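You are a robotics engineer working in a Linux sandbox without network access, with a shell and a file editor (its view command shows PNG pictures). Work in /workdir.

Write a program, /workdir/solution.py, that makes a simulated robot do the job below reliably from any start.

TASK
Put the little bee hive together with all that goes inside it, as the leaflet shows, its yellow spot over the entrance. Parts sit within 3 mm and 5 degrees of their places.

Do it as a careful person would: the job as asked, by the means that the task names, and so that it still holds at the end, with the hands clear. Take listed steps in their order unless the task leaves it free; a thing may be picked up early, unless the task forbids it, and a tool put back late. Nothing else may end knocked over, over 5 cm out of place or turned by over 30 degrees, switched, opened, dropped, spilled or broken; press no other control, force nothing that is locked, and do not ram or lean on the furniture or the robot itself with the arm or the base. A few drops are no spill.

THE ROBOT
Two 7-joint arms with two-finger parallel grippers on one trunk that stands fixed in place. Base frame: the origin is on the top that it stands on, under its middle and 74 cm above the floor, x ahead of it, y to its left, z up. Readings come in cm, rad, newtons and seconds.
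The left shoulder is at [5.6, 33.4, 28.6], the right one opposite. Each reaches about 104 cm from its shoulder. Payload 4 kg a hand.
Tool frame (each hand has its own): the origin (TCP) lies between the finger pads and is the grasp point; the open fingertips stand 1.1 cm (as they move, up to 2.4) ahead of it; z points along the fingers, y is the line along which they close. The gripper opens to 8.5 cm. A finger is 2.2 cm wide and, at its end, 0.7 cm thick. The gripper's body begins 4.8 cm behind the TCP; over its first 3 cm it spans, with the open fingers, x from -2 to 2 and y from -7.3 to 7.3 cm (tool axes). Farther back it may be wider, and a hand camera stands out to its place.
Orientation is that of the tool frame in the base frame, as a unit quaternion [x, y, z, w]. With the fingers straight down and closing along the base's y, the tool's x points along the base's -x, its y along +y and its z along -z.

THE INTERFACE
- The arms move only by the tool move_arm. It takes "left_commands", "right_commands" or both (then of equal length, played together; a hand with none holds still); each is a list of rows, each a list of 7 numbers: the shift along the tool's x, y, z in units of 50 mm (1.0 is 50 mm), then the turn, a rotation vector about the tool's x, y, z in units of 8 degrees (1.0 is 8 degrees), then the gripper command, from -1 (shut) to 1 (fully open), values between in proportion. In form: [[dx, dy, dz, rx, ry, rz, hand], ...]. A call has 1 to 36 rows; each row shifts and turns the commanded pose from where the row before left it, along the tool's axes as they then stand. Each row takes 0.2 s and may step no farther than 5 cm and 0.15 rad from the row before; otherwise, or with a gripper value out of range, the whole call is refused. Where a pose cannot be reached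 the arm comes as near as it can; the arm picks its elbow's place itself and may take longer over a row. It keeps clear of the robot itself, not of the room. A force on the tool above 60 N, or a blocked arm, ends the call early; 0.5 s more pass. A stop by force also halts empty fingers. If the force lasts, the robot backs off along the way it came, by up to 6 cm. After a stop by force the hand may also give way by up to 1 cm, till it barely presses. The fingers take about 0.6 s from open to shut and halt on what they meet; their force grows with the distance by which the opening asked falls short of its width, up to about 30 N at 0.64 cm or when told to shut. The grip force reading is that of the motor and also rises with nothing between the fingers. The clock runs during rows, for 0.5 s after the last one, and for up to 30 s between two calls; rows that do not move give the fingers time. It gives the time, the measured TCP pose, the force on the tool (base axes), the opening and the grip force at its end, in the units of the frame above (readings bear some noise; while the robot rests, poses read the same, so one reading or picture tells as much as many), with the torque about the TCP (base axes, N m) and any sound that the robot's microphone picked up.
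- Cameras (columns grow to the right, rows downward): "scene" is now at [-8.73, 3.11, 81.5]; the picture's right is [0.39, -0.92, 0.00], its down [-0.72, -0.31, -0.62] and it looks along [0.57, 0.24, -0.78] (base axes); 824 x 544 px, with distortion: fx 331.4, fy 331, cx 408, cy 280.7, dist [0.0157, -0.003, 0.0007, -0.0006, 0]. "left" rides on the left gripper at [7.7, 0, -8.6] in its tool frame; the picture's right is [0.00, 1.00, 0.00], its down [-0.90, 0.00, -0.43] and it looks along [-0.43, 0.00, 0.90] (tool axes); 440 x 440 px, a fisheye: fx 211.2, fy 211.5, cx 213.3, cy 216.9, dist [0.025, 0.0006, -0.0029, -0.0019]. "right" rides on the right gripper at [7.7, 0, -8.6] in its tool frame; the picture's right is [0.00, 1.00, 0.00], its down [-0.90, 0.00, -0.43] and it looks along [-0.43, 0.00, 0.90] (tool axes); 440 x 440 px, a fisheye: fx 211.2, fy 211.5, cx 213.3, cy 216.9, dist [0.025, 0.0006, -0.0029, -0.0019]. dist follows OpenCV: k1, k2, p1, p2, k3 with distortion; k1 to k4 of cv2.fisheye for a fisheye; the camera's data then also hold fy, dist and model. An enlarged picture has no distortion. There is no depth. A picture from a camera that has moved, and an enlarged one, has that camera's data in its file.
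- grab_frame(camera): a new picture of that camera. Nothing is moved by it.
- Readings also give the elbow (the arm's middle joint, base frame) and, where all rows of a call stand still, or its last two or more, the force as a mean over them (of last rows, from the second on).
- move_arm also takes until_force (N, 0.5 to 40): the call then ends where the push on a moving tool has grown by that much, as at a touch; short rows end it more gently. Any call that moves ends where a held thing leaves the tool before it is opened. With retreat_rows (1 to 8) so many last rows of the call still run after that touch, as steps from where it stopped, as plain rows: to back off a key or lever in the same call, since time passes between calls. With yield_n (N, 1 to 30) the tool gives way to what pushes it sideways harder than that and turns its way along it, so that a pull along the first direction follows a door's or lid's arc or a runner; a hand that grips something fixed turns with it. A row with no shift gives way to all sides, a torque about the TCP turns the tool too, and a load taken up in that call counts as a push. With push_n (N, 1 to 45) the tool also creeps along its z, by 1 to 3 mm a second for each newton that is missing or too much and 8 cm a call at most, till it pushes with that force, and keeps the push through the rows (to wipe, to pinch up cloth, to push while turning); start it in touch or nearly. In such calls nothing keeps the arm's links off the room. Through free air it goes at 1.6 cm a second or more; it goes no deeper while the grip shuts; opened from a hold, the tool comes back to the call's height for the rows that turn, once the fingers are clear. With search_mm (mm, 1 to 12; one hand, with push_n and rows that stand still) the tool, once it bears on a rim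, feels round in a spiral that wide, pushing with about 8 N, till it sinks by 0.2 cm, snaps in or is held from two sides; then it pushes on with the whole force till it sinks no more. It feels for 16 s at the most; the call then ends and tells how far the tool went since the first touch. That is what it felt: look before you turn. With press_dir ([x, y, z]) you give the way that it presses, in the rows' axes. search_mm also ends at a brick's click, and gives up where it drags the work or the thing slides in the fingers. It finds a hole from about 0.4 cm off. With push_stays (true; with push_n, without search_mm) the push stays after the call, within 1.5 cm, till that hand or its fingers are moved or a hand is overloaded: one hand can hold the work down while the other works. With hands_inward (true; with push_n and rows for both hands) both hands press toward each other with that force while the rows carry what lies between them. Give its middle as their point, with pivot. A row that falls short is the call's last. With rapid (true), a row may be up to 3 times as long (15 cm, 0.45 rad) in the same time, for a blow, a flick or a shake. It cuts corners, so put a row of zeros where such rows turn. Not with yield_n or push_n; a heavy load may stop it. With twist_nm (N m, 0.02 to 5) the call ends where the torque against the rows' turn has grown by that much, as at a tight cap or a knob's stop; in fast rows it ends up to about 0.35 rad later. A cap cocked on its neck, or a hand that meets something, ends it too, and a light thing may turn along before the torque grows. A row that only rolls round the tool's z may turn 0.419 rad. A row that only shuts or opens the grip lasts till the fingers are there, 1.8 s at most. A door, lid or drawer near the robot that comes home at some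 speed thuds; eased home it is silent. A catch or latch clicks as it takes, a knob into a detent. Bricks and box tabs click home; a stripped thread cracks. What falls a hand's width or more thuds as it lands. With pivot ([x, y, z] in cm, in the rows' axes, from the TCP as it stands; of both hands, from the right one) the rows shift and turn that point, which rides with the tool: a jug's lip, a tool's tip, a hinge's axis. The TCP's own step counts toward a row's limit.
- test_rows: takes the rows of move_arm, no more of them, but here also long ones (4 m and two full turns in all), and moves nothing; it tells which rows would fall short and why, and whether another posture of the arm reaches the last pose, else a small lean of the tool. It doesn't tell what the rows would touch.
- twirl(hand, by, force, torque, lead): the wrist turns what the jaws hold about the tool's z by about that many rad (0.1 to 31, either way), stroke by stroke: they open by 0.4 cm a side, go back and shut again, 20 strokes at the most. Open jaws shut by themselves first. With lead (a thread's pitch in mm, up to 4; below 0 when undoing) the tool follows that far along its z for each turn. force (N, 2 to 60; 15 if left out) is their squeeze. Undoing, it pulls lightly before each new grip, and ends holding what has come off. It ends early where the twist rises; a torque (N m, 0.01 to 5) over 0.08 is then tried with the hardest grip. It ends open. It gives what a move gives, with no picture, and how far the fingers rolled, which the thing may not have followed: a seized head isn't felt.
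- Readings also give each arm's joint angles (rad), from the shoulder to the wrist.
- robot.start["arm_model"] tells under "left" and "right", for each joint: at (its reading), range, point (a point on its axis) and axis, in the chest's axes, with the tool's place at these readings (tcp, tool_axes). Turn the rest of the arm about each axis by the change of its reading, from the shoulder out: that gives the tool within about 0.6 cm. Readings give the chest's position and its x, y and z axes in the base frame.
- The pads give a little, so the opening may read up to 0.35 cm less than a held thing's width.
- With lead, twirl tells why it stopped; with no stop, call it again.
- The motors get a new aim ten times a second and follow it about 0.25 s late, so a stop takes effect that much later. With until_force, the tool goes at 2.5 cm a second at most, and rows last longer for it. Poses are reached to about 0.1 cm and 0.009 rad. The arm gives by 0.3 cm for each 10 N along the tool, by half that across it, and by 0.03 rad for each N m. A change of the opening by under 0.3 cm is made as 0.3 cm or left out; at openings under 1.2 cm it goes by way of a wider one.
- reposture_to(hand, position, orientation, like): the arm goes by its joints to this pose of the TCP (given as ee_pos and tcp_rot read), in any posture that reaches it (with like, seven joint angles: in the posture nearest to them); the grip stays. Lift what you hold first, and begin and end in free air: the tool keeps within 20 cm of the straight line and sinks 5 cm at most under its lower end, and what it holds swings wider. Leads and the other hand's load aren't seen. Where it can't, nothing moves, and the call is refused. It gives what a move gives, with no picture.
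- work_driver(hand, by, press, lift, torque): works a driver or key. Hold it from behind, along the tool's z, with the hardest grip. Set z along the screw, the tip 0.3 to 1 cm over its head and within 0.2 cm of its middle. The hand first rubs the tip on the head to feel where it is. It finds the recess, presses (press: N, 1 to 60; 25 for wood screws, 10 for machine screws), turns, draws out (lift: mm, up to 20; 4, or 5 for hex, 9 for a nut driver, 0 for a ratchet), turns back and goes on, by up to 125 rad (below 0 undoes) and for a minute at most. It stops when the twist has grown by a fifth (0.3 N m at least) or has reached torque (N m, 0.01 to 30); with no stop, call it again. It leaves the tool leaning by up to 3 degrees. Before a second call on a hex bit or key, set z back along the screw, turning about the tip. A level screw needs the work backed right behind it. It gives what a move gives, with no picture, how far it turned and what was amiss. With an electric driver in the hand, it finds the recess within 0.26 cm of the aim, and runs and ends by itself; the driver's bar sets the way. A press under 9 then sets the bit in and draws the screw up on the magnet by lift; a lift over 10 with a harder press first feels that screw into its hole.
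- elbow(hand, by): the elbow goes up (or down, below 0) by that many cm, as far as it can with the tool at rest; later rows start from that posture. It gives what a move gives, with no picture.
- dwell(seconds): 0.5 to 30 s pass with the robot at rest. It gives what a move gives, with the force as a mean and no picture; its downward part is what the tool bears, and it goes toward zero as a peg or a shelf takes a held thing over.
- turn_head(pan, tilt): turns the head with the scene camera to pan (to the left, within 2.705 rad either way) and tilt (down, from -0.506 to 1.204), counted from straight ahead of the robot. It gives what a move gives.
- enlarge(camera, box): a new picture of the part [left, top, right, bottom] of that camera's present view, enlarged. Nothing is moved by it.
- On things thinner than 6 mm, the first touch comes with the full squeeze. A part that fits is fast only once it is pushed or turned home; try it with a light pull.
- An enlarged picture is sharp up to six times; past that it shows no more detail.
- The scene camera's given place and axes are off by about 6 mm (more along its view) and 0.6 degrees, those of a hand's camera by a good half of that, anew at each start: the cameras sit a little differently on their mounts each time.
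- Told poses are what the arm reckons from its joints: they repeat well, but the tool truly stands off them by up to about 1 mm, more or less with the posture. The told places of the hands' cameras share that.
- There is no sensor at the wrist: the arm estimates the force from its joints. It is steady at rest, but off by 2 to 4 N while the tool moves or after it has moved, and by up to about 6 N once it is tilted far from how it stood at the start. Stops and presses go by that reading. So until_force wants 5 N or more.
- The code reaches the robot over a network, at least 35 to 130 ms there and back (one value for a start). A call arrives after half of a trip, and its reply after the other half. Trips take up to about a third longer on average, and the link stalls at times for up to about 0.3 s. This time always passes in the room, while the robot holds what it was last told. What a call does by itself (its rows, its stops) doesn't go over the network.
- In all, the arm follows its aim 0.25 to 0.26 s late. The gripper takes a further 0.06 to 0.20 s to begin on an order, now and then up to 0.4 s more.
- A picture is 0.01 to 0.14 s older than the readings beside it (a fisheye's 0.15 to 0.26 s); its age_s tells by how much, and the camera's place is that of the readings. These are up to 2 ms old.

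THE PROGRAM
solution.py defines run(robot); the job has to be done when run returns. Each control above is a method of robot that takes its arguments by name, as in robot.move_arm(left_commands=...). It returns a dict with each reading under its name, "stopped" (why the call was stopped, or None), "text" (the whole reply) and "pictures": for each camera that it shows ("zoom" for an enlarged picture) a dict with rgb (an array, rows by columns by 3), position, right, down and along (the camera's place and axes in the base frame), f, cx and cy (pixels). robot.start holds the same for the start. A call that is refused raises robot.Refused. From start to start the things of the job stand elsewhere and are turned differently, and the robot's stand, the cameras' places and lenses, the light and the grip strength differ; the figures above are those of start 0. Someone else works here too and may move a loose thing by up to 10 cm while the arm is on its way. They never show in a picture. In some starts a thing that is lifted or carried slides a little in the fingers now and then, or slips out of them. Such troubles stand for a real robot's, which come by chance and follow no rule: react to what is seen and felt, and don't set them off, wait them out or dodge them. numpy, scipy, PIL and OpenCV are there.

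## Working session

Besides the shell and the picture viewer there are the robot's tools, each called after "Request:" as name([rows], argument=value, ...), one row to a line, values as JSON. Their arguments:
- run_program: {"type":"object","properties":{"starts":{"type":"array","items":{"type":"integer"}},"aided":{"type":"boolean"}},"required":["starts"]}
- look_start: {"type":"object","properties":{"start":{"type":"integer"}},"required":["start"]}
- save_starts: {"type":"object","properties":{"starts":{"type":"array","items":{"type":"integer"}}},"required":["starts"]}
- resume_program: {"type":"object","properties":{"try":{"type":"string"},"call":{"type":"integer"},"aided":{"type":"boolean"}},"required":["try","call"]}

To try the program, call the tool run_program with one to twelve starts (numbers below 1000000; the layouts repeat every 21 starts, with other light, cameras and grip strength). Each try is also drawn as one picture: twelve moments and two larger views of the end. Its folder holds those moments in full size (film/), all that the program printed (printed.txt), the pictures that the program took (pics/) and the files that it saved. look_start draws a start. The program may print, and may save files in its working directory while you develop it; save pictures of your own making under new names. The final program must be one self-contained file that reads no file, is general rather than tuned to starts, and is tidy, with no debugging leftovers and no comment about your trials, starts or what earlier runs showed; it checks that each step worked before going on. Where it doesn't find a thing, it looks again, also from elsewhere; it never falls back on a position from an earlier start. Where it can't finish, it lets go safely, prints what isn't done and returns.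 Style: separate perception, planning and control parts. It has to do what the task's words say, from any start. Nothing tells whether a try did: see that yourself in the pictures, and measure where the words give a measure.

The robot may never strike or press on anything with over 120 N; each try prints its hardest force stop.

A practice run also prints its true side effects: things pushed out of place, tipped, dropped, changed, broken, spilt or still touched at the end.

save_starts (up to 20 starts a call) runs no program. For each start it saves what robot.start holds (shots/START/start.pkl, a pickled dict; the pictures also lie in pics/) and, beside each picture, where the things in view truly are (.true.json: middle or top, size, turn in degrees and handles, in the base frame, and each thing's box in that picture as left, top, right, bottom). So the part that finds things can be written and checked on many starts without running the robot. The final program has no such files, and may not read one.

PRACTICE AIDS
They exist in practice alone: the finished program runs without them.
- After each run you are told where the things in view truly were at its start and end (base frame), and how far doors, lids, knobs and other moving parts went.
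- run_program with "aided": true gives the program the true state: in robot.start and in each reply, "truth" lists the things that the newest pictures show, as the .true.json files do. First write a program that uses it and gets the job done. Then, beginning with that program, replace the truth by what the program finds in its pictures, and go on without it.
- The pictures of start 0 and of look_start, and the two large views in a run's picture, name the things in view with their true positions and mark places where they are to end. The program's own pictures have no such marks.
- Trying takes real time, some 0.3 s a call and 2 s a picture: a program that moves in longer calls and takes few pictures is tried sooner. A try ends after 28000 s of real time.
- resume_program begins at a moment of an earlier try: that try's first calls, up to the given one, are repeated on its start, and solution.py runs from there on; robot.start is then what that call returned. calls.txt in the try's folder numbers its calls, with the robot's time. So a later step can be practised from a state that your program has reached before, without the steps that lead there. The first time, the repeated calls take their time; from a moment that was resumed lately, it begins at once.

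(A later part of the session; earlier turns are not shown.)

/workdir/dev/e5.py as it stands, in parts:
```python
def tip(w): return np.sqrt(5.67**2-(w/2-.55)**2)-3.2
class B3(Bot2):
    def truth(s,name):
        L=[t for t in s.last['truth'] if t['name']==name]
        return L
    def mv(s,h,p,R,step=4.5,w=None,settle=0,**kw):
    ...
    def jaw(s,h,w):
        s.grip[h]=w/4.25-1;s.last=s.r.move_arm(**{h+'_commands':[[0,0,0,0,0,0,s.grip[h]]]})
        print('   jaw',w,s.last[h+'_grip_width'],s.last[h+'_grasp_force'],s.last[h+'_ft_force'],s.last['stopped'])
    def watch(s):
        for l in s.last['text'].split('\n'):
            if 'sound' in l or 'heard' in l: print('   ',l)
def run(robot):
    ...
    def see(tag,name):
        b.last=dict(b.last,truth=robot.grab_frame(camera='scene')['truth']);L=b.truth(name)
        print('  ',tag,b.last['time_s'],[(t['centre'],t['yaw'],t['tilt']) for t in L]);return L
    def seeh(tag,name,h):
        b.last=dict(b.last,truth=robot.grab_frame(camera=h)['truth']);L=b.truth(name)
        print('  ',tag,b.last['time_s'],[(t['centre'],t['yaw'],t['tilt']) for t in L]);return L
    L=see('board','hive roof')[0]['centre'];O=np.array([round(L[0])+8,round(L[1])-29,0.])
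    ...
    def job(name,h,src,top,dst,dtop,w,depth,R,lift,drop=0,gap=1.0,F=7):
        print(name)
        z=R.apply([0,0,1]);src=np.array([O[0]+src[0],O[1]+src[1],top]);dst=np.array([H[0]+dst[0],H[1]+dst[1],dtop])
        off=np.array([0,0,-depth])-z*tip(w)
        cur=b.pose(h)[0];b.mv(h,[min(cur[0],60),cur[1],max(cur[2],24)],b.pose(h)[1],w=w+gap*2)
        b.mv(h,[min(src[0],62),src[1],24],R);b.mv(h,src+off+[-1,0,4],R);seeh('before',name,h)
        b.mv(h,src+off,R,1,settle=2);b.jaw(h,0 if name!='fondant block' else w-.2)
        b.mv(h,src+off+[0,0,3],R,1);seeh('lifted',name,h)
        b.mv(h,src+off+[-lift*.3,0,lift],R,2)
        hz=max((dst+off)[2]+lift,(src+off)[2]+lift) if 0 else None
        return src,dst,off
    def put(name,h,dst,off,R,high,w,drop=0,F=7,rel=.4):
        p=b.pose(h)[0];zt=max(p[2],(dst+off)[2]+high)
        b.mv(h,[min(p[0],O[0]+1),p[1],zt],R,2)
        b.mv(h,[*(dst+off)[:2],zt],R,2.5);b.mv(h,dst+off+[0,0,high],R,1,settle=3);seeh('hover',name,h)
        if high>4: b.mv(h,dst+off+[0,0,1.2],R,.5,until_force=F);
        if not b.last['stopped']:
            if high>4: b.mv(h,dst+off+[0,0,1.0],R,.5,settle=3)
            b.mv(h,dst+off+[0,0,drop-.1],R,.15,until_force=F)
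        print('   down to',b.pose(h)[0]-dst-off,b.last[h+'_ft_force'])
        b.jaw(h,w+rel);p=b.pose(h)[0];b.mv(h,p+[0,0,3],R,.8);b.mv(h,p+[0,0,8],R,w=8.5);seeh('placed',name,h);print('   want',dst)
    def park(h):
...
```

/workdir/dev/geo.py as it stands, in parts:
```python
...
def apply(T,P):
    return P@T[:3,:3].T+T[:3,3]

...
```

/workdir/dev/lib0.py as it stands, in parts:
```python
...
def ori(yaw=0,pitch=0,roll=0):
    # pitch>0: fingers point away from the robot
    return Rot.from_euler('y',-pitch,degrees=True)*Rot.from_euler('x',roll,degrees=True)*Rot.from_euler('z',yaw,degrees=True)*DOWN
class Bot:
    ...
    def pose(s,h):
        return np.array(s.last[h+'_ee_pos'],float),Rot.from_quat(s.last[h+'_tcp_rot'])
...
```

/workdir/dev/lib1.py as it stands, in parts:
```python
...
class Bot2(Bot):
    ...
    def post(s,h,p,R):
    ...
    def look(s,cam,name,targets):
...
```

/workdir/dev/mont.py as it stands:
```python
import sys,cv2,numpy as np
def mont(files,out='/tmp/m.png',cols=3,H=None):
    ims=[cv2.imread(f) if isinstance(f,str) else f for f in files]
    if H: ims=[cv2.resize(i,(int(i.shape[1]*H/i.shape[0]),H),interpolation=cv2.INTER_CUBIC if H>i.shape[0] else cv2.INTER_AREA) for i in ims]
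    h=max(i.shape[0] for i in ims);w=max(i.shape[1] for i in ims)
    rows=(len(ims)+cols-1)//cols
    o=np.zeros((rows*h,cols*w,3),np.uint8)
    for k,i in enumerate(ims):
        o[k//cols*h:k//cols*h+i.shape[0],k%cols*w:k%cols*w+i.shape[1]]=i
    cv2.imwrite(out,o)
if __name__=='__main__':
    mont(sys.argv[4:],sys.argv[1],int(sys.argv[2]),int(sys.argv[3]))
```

```bash
cd /workdir/runs/008*; cut -c1-200 printed.txt | sed 's/the force on the tool changed by.*/FORCE/'
```

```text
post left [52. 38. 34.] [-0.39  0.2  -0.31  1.58  0.04  1.12  0.07] 0.00 0.000
  -> [51.95, 37.99, 34.0] [-0.412, 0.197, -0.339, 1.576, 0.044, 1.121, 0.077] None
post right [ 52. -38.  34.] [-0.39  0.2  -0.31  1.58  0.04  1.12  0.08] 0.00 0.000
  -> [51.98, -38.07, 34.0] [-0.367, 0.195, -0.284, 1.576, 0.035, 1.121, 0.079] None
   board 25.5 [([55.0, 42.0, 4.5], 90.0, 0)]
entrance block
   before 32.7 [([74.5, 8.5, 1.6], 90.0, 0)]
   jaw 0 1.21 29.8 [-0.2, -1.6, 0.9] None
   lifted 39.6 [([74.5, 8.5, 4.8], 90.0, 1)]
   hover 45.5 [([62.8, 8.6, 5.0], 90.0, 0)]
   down to [-0.02       -0.0151957  -0.08993971] [-0.1, -0.8, -0.3]
   jaw 1.7999999999999998 1.85 0.0 [0.0, -0.8, -0.3] None
   placed 52.4 [([62.8, 8.5, 2.8], 90.0, 0)]
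   want [62.8   8.55  3.5 ]
hive body
   before 63.8 [([54.5, -14.0, 5.9], 90.0, 0)]
   jaw 0 1.21 30.2 [0.2, -1.5, 2.0] None
   lifted 68.3 [([54.4, -14.0, 8.9], 90.0, 0)]
   hover 75.4 [([56.9, 13.0, 10.5], 90.0, 1)]
   down to [0.01       0.         0.01022046] [0.5, -2.2, -0.7]
   jaw 2.2 2.16 0.0 [0.2, -1.5, 0.4] None
   placed 83.1 [([57.0, 13.0, 8.5], 90.0, 0)]
   want [51.2 13.  13.5]
queen excluder
   before 88.9 [([71.5, -6.0, 7.0], 90.0, 0)]
   jaw 0 0.35 25.5 [0.0, -1.6, 0.9] None
   lifted 94.6 [([71.5, -6.0, 10.0], 90.0, 0)]
   hover 104.6 [([57.0, 16.1, 19.9], 90.0, 0)]
   down to [-0.04006936  0.02        0.29117397] [0.4, -1.3, 1.5]
   jaw 1.0 0.99 0.1 [0.4, -1.4, 1.7] None
   placed 116.7 [([57.0, 16.1, 8.2], 90.0, 0)]
   want [57.   16.08 14.2 ]
wax frame
   before 122.5 [([71.5, -26.0, 6.0], 90.0, 0), ([71.5, -21.0, 6.0], 90.0, 0), ([71.5, -16.0, 6.0], 90.0, 0), ([71.5, -11.0, 6.0], 90.0, 0)]
   jaw 0 1.41 30.3 [0.0, -1.6, 0.3] None
   lifted 128.3 [([71.5, -26.0, 6.0], 90.0, 0), ([71.5, -21.0, 6.0], 90.0, 0), ([71.5, -16.0, 6.0], 90.0, 0), ([71.4, -10.9, 9.0], 90.0, 1)]
   hover 137.1 [([71.5, -26.0, 6.0], 90.0, 0), ([71.5, -21.0, 6.0], 90.0, 0), ([71.5, -16.0, 6.0], 90.0, 0), ([57.0, 14.3, 19.0], 90.0, 0)]
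   down to [0.00265874 0.         0.85277775] [0.4, -2.1, 0.3]
   jaw 1.7999999999999998 1.8 0.0 [1.4, -2.2, 0.7] None
   placed 147.4 [([71.5, -26.0, 6.0], 90.0, 0), ([71.5, -21.0, 6.0], 90.0, 0), ([71.5, -16.0, 6.0], 90.0, 0), ([56.9, 14.3, 9.4], 90.0, 0)]
   want [57.  14.3 14.3]
wax frame
   before 152.0 [([71.5, -26.0, 6.0], 90.0, 0), ([71.5, -21.0, 6.0], 90.0, 0), ([71.5, -16.0, 6.0], 90.0, 0), ([56.9, 14.3, 9.4], 90.0, 0)]
   jaw 0 1.41 29.7 [-0.1, -1.7, 0.8] None
   lifted 158.7 [([71.5, -26.0, 6.0], 90.0, 0), ([71.5, -21.0, 6.0], 90.0, 0), ([71.5, -16.0, 8.9], 90.0, 0), ([56.9, 14.3, 9.4], 90.0, 0)]
   hover 166.6 [([71.5, -26.0, 6.0], 90.0, 0), ([71.5, -21.0, 6.0], 90.0, 0), ([56.9, 11.5, 19.3], 90.0, 0), ([56.9, 14.3, 9.4], 90.0, 0)]
   down to [-0.00734126  0.03        0.32277775] [0.0, -1.5, 1.4]
   jaw 1.7999999999999998 1.8 0.0 [0.2, -1.9, 0.5] None
   placed 177.3 [([71.5, -26.0, 6.0], 90.0, 0), ([71.5, -21.0, 6.0], 90.0, 0), ([57.0, 11.7, 9.4], 90.0, 0), ([57.0, 14.5, 9.4], 90.0, 0)]
   want [57.  11.6 14.3]
wax frame
   before 182.1 [([71.5, -26.0, 6.0], 90.0, 0), ([71.5, -21.0, 6.0], 90.0, 0), ([57.0, 11.7, 9.4], 90.0, 0), ([57.0, 14.5, 9.4], 90.0, 0)]
   jaw 0 1.41 29.6 [-0.6, -3.0, 0.4] None
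   lifted 187.8 [([71.5, -26.0, 6.0], 90.0, 0), ([71.5, -21.0, 9.0], 90.0, 0), ([57.0, 11.7, 9.4], 90.0, 0), ([57.0, 14.5, 9.4], 90.0, 0)]
   hover 198.3 [([71.5, -26.0, 6.0], 90.0, 0), ([56.9, 8.9, 19.2], 90.0, 0), ([57.0, 11.7, 9.4], 90.0, 0), ([57.0, 14.5, 9.4], 90.0, 0)]
   down to [0.02265874 0.03       0.37277775] [0.7, -2.8, 1.7]
   jaw 1.7999999999999998 1.8 0.1 [0.9, -3.0, 1.8] None
   placed 210.7 [([71.5, -26.0, 6.0], 90.0, 0), ([57.0, 9.0, 9.4], 90.0, 0), ([57.0, 11.8, 9.4], 90.0, 0), ([57.0, 14.5, 9.4], 90.0, 0)]
   want [57.   8.9 14.3]
wax frame
   before 215.4 [([71.5, -26.0, 6.0], 90.0, 0), ([57.0, 9.0, 9.4], 90.0, 0), ([57.0, 11.8, 9.4], 90.0, 0), ([57.0, 14.5, 9.4], 90.0, 0)]
   jaw 0 1.41 29.9 [0.1, -1.0, 1.9] None
   lifted 222.5 [([71.5, -26.0, 9.0], 90.0, 0), ([57.0, 9.0, 9.4], 90.0, 0), ([57.0, 11.8, 9.4], 90.0, 0), ([57.0, 14.5, 9.4], 90.0, 0)]
   hover 229.8 [([57.0, 6.2, 19.3], 90.0, 0), ([57.0, 9.0, 9.4], 90.0, 0), ([57.0, 11.8, 9.4], 90.0, 0), ([57.0, 14.5, 9.4], 90.0, 0)]
   down to [-0.03734126  0.03        0.36277775] [0.3, -1.3, 0.9]
   jaw 1.7999999999999998 1.8 0.0 [0.0, -1.4, 1.2] None
   placed 241.7 [([56.9, 6.3, 9.4], 90.0, 0), ([57.0, 9.1, 9.4], 90.0, 0), ([57.0, 11.8, 9.4], 90.0, 0), ([57.0, 14.5, 9.4], 90.0, 0)]
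   want [57.   6.2 14.3]
frame feeder
   before 250.4 [([72.0, 29.0, 4.7], 90.0, 0)]
   jaw 0 4.2 30.4 [0.4, -0.9, 0.3] None
   lifted 257.2 [([72.0, 29.0, 7.6], 90.0, 1)]
   hover 263.8 [([57.0, 19.0, 18.5], 91.0, 0)]
   down to [ 0.10645131 -0.03        0.74455121] [-0.3, 1.1, 0.4]
   jaw 4.8 4.8 0.1 [-0.6, -0.3, -0.4] None
   placed 273.4 [([57.0, 19.1, 10.7], 90.0, 0)]
   want [57.   18.95 14.3 ]
fondant block
   before 277.7 [([73.0, 0.5, 4.3], 90.0, 0)]
   jaw 3.0 3.04 0.0 [1.4, -1.1, -0.3] stopped in row 1 (left hand): the held thing left the tool; the commanded pose is now the measured one
   lifted 285.3 [([73.0, 0.5, 4.3], 90.0, 0)]
   hover 292.7 [([73.0, 0.5, 4.3], 90.0, 0)]
   mv 296.4 left [56.39 18.95 16.19] -> [56.45 18.91 16.96] [-0.9, -0.6, 1.9] 3.04 stopped in row 14 (left hand): FORCE
   down to [ 0.06390057 -0.04        1.9688919 ] [-0.9, -0.6, 1.9]
   jaw 3.8000000000000003 3.85 0.0 [0.2, -1.0, 0.5] None
   placed 300.5 [([73.0, 0.5, 4.3], 90.0, 0)]
   want [57.   18.95 13.9 ]
crown board
   before 307.1 [([72.0, 45.0, 2.8], 90.0, 0)]
   jaw 0 0.59 29.0 [-0.3, -0.5, -0.9] None
   lifted 314.7 [([71.9, 45.0, 5.8], 90.0, 1)]
   hover 321.8 [([57.0, 13.1, 17.4], 90.0, 0)]
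   down to [ 0.         -0.04       -0.02448585] [-0.5, -0.6, 2.1]
   jaw 1.6 1.61 0.1 [-0.3, -0.9, 0.9] None
   placed 329.1 [([57.0, 13.0, 15.4], 90.0, 0)]
   want [50.9 13.  17.2]
feed hole cork
   before 335.6 [([74.5, 22.2, 2.0], 90.0, 0)]
   jaw 0 3.19 30.0 [-0.3, -0.5, -0.3] None
   lifted 341.4 [([74.5, 22.2, 5.1], 90.0, 0)]
   hover 349.5 [([57.0, 18.0, 19.2], 90.0, 0)]
   down to [-0.10609943  0.07       -0.0211081 ] [-0.5, -1.7, 0.2]
   jaw 3.8000000000000003 3.85 0.1 [-0.4, -1.6, 0.1] None
   placed 358.2 [([56.9, 18.0, 15.7], 90.0, 0)]
   want [57.  18.  16.6]
queen cell plug
   before 363.2 [([74.5, 17.0, 3.0], 90.0, 0)]
   jaw 0 2.2 29.6 [0.8, -0.9, 0.4] None
   lifted 369.4 [([74.5, 17.0, 6.0], 91.0, 1)]
   hover 377.5 [([56.9, 10.2, 19.7], 91.0, 1)]
   down to [ 0.0623626   0.07       -0.03000935] [0.1, -0.7, 2.5]
   jaw 2.8000000000000003 2.75 0.1 [-0.1, -1.6, -0.5] None
   placed 390.3 [([57.0, 10.3, 14.7], 91.0, 0)]
   want [57.   10.25 16.6 ]
hive roof
   before 395.7 [([55.0, 42.0, 4.5], 90.0, 0)]
   jaw 0 1.8 30.4 [-0.2, -0.3, 0.9] None
   lifted 400.2 [([55.0, 41.9, 7.6], 90.0, 0)]
   hover 407.5 [([57.0, 12.9, 21.4], 90.0, 0)]
   mv 413.4 left [57.   13.   20.46] -> [57.01 13.01 21.01] [-1.4, -1.2, -2.8] 1.8 stopped in row 8 (left hand): FORCE
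   down to [0.01       0.01       0.44932204] [-1.4, -1.2, -2.8]
   jaw 2.75 2.75 0.0 [-1.1, -1.1, -0.6] None
   placed 417.2 [([57.0, 13.0, 16.3], 90.0, 0)]
   want [57.  13.  19.8]
   end 421.1 [([57.0, 13.0, 16.3], 90.0, 0)]
```

```bash
cd /workdir/runs/008*; ls pics | grep png | tr '\n' ' '; python3 - <<'EOF'
import glob,sys
sys.path.insert(0,'/workdir/dev')
from mont import mont
f=sorted(glob.glob('pics/*_left.png')+glob.glob('pics/*_right.png'))[2:]
mont([f[i] for i in (2,6,10,14,26,30,31,32,38,39,42,46)],cols=4,H=400)
EOF
cd /workdir/dev; cat > e6.py <<'EOF'
def run(robot):
    b=B3(robot)
    for h,sg in(('left',1),('right',-1)):
        p,R=b.pose(h);b.mv(h,[p[0],p[1],36],R);b.mv(h,[48,sg*36,36],R);b.post(h,[52,sg*38,34],ori(180,15))
    h='left';R=ori(180,15);P=np.array([73,.5,7.7-1.2])-R.apply([0,0,1])*tip(3.2)
    b.mv(h,[62,1,24],R,w=4.6);b.mv(h,P+[0,0,4],R);b.mv(h,P,R,1,settle=2)
    T={'f':([73,.5,7.5],[6,5,1])}
    for w in(3.8,3.45,3.15,2.85,2.55):
        b.jaw(h,w);r=robot.dwell(seconds=1);print(r['left_grip_width'],r['left_grasp_force'],[t for t in r['truth'] if 'fond' in t['name']]);b.look(h,f'w{int(w*100)}',T)
        if r['left_grasp_force']>3: break
    b.mv(h,P+[0,0,2],R,.5);r=robot.dwell(seconds=1);print(r['left_grip_width'],r['left_grasp_force'],[t for t in r['truth'] if 'fond' in t['name']])
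    b.mv(h,P,R,.5);b.jaw(h,4.6);b.mv(h,P+[0,0,4],R);b.look(h,'after',T)
EOF
(cat lib0.py kin0.py lib1.py; sed '/^def run/,$d' e5.py; cat e6.py) > ../solution.py
```

```text
000_left.png 000_right.png 000_scene.png 010_scene.png 015_left.png 022_left.png 029_left.png 035_left.png 043_right.png 047_right.png 055_right.png 061_right.png 066_right.png 072_right.png 081_right.png 090_right.png 094_right.png 100_right.png 108_right.png 116_right.png 121_right.png 128_right.png 135_right.png 143_right.png 147_right.png 153_right.png 162_right.png 171_right.png 175_right.png 182_right.png 188_right.png 196_right.png 203_left.png 209_left.png 215_left.png 223_left.png 227_left.png 234_left.png 240_left.png 246_left.png 250_left.png 256_left.png 262_left.png 267_left.png 272_left.png 276_left.png 283_left.png 289_left.png 293_left.png 298_left.png 306_left.png 316_left.png 321_left.png 325_left.png 330_left.png 338_left.png 341_scene.png 
```

View /tmp/m.png

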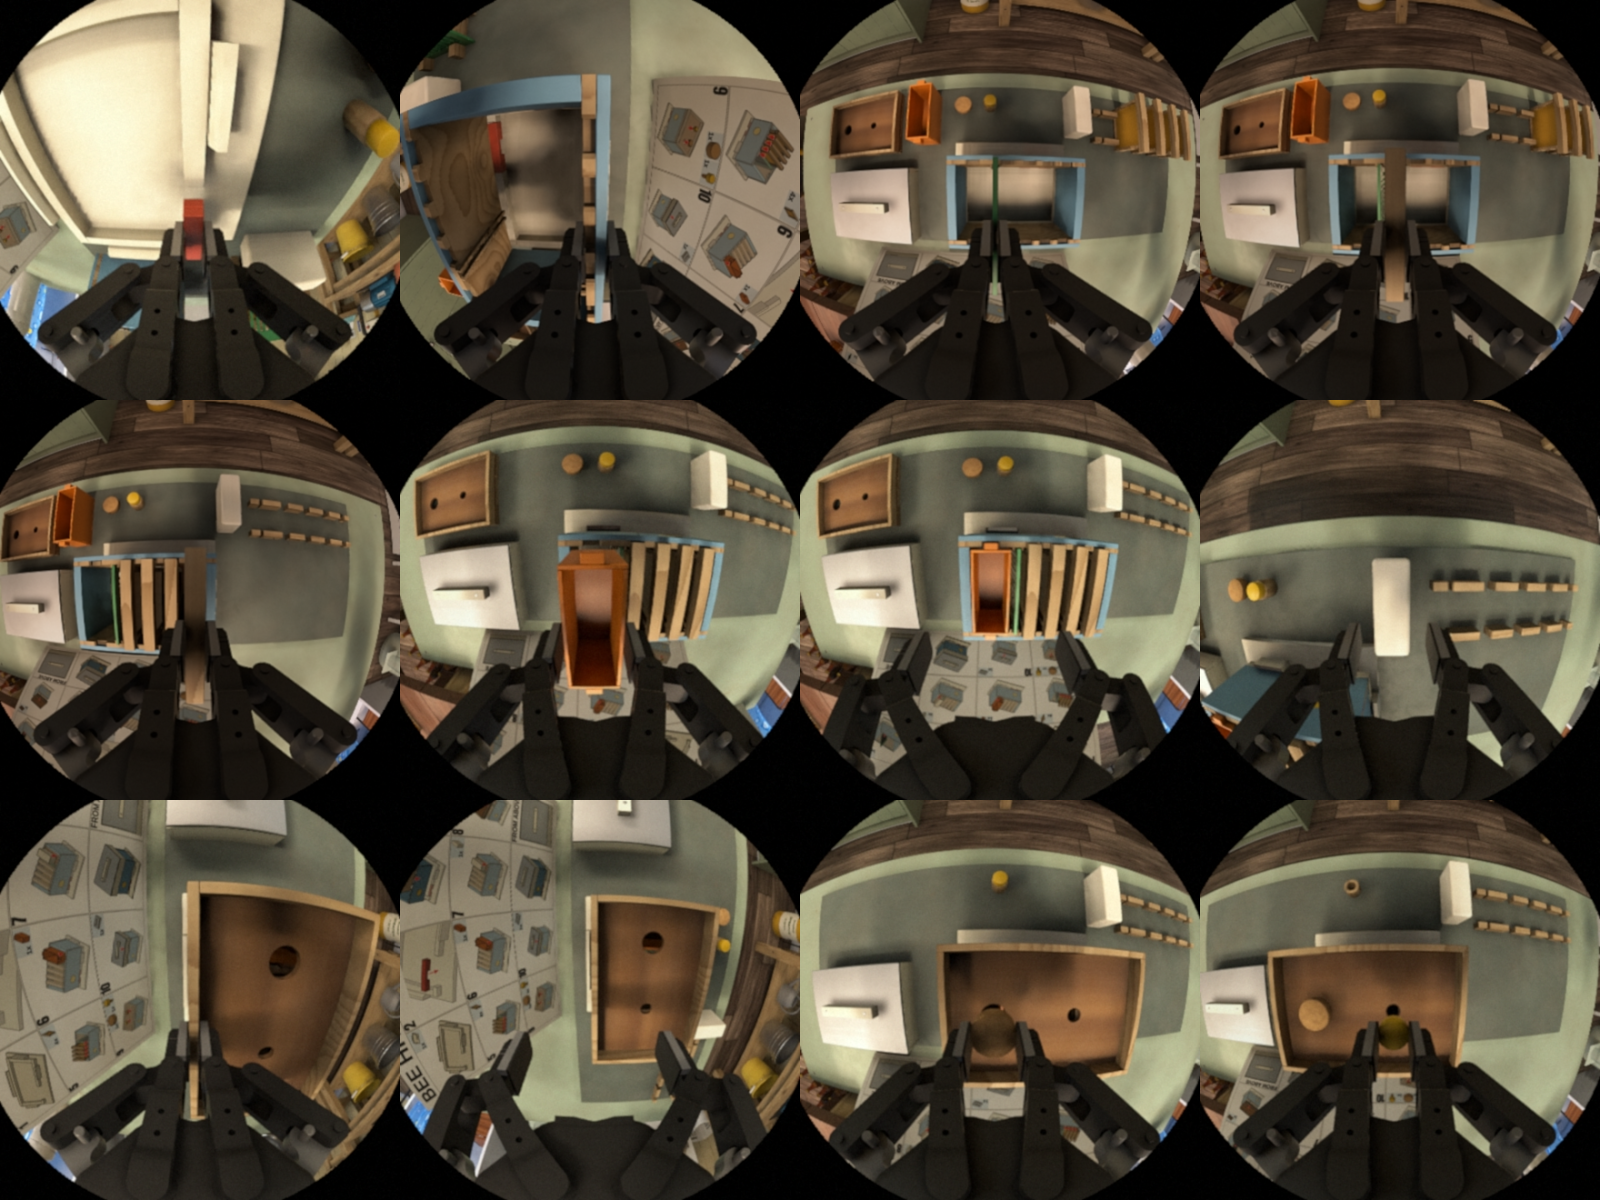

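Request:
run_program(starts=[0], aided=true)

```text
start 0: the program ran to its end; ended at 52 s after 32 calls; force stops 0; side effects: none; picture: runs/009_start0/film.png
truly, at the start (base frame, cm): entrance block middle [74.5, 8.5, 1.6], turned 90.0 degrees; hive body middle [54.5, -14.0, 5.9], turned 90.0 degrees; wax frame middle [71.5, -26.0, 6.0], turned 90.0 degrees; wax frame middle [71.5, -21.0, 6.0], turned 90.0 degrees; wax frame middle [71.5, -16.0, 6.0], turned 90.0 degrees; wax frame middle [71.5, -11.0, 6.0], turned 90.0 degrees; queen excluder middle [71.5, -6.0, 7.0], turned 90.0 degrees; frame feeder middle [72.0, 29.0, 4.7], turned 90.0 degrees; fondant block middle [73.0, 0.5, 4.3], turned 90.0 degrees; crown board middle [72.0, 45.0, 2.8], turned 90.0 degrees; queen cell plug middle [74.5, 17.0, 3.0], turned 90.0 degrees; feed hole cork middle [74.5, 22.2, 2.0], turned 90.0 degrees; hive roof middle [55.0, 42.0, 4.5], turned 90.0 degrees; hive leaflet middle [34.7, 21.7, 13.3], turned 90.0 degrees; hive floor middle [58.2, 13.0, 2.7], turned 90.0 degrees; hive board middle [63.0, 13.0, 1.8], turned 90.0 degrees
truly, at the end (base frame, cm): entrance block middle [74.5, 8.5, 1.6], turned 90.0 degrees; hive body middle [54.5, -14.0, 5.9], turned 90.0 degrees; wax frame middle [71.5, -26.0, 6.0], turned 90.0 degrees; wax frame middle [71.5, -21.0, 6.0], turned 90.0 degrees; wax frame middle [71.5, -16.0, 6.0], turned 90.0 degrees; wax frame middle [71.5, -11.0, 6.0], turned 90.0 degrees; queen excluder middle [71.5, -6.0, 7.0], turned 90.0 degrees; frame feeder middle [72.0, 29.0, 4.7], turned 90.0 degrees; fondant block middle [73.0, 0.5, 4.3], turned 90.0 degrees; crown board middle [72.0, 45.0, 2.8], turned 90.0 degrees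; queen cell plug middle [74.5, 17.0, 3.0], turned 90.0 degrees; feed hole cork middle [74.5, 22.2, 2.0], turned 90.0 degrees; hive roof middle [55.0, 42.0, 4.5], turned 90.0 degrees; hive board middle [63.0, 13.0, 1.8], turned 90.0 degrees; hive floor middle [58.2, 13.0, 2.7], turned 90.0 degrees; hive leaflet middle [34.7, 21.7, 13.3], turned 90.0 degrees
post left [52. 38. 34.] [-0.39  0.2  -0.31  1.58  0.04  1.12  0.07] 0.00 0.000
  -> [52.02, 37.92, 34.02] [-0.403, 0.199, -0.332, 1.574, 0.042, 1.122, 0.073] None
post right [ 52. -38.  34.] [-0.39  0.2  -0.31  1.58  0.04  1.12  0.08] 0.00 0.000
  -> [52.0, -37.97, 33.96] [-0.346, 0.192, -0.258, 1.58, 0.023, 1.115, 0.086] None
   mv 28.0 left [62  1 24] -> [62.04  1.28 23.85] [0.4, -0.5, -1.2] 4.64 None
   jaw 3.8 3.85 0.0 [-0.1, -0.8, 0.1] None
3.85 0.0 [{'name': 'fondant block', 'centre': [73.0, 0.5, 4.3], 'size': [3.2, 8.9, 6.8], 'yaw': 90.0, 'tilt': 0, 'foot_top_z': [0.9, 7.7]}]
   jaw 3.45 3.43 0.0 [-0.1, -0.8, 0.0] None
3.43 0.0 [{'name': 'fondant block', 'centre': [73.0, 0.5, 4.3], 'size': [3.2, 8.9, 6.8], 'yaw': 90.0, 'tilt': 0, 'foot_top_z': [0.9, 7.7]}]
   jaw 3.15 3.17 1.0 [0.0, -0.9, 0.2] None
3.17 1.2 [{'name': 'fondant block', 'centre': [73.0, 0.5, 4.3], 'size': [3.2, 8.9, 6.8], 'yaw': 90.0, 'tilt': 0, 'foot_top_z': [0.9, 7.7]}]
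   jaw 2.85 3.04 10.3 [-0.2, -0.8, 0.2] None
3.04 8.9 [{'name': 'fondant block', 'centre': [73.0, 0.5, 4.3], 'size': [3.2, 8.9, 6.8], 'yaw': 90.0, 'tilt': 0, 'foot_top_z': [0.9, 7.7]}]
3.04 8.8 [{'name': 'fondant block', 'centre': [72.9, 0.6, 6.3], 'size': [3.2, 8.9, 6.8], 'yaw': 90.0, 'tilt': 0, 'foot_top_z': [2.9, 9.7]}]
   jaw 4.6 4.64 0.0 [0.6, -0.1, -0.7] None
```

```bash
cd /workdir/runs/009*; python3 ../../dev/mont.py /tmp/m.png 4 0 w345_f.png w315_f.png w285_f.png after_f.png; cd ../008*; python3 - <<'EOF'
import cv2,sys
sys.path.insert(0,'/workdir/dev')
from mont import mont
a=cv2.imread('/tmp/m.png')
b=[cv2.resize(cv2.imread(f'pics/{n}_left.png')[120:340,110:330],(440,440),interpolation=cv2.INTER_CUBIC) for n in (250,256)]
mont([a[:,i*440:i*440+440] for i in range(4)]+b,cols=3)
EOF
```

```text
(no output)
```

View /tmp/m.png

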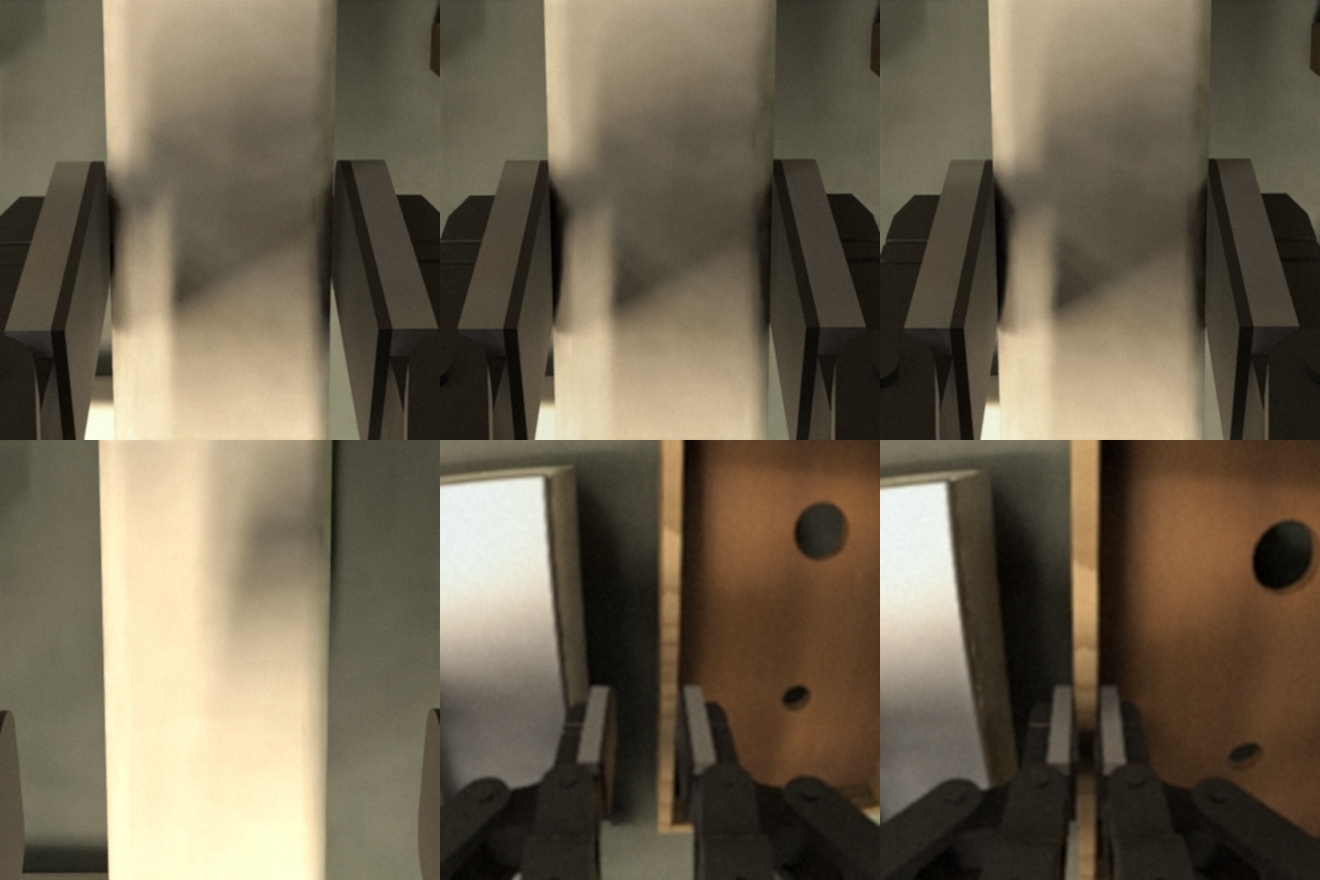

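```bash
cd /workdir/dev; python3 - <<'EOF'
s=open('e5.py').read()
s=s.replace("""    def watch(s):
""","""    held=None;prev=None;rel=None
    def watch(s):
        cur={}
        for t in s.last['truth']:
            k=t['name']
            while k in cur:k+='+'
            cur[k]=np.array(t['centre']+[t['yaw']/10,t['tilt']/10])
        if s.prev:
            for k,v in cur.items():
                if k not in s.prev: continue
                if s.held and k.rstrip('+')==s.held[0]:
                    d=v-s.prev[k];d[:3]-=s.pose(s.held[1])[0]-s.tp[s.held[1]]
                    if np.abs(v-s.prev[k]).max()>.15 and np.abs(d).max()>.25: print('   SLID',s.last['time_s'],k,np.round(d,2),v)
                elif np.abs(v-s.prev[k]).max()>.35: print('   MOVED',s.last['time_s'],k,s.prev[k],v)
        s.prev=cur;s.tp={h:s.pose(h)[0] for h in('left','right')}
""")
s=s.replace("""        b.last=dict(b.last,truth=robot.grab_frame(camera=h)['truth']);L=b.truth(name)
        print('  ',tag,b.last['time_s'],[(t['centre'],t['yaw'],t['tilt']) for t in L]);return L""","""        L=b.truth(name)
        if tag=='placed': print('  ',tag,b.last['time_s'],[(t['centre'],t['yaw'],t['tilt']) for t in L])
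        return L""")
s=s.replace("""b.mv(h,src+off,R,1,settle=2);b.jaw(h,0 if name!='fondant block' else w-.2)""","""b.mv(h,src+off+[0,0,3],R)
        L=b.truth(name);mid=np.array([O[0]+CEN[name][0],O[1]+CEN[name][1]]) if name in CEN else src[:2]
        if L:
            t=min(L,key=lambda t:np.linalg.norm(t['centre'][:2]-mid));d=np.r_[t['centre'][:2]-mid,0]
            if np.linalg.norm(d)>.3: print('   retarget',d,t);src=src+d;b.mv(h,src+off+[0,0,3],R)
        b.mv(h,src+off,R,1,settle=1,until_force=10)
        if name=='fondant block':
            for ww in(3.6,3.25,2.95): b.jaw(h,ww)
        else: b.jaw(h,0)
        b.watch();b.held=(name,h)""")
s=s.replace("b.jaw(h,w+rel);p=","b.jaw(h,w+rel);b.watch();b.held=None;p=")
s=s.replace("def run(robot):","CEN={'hive body':(-8.5,-27),'crown board':(9,32)}\ndef run(robot):")
s=s.replace("settle=3","settle=1")
open('e7.py','w').write(s)
EOF
cat lib0.py kin0.py lib1.py e7.py > ../solution.py
```

```text
(no output)
```

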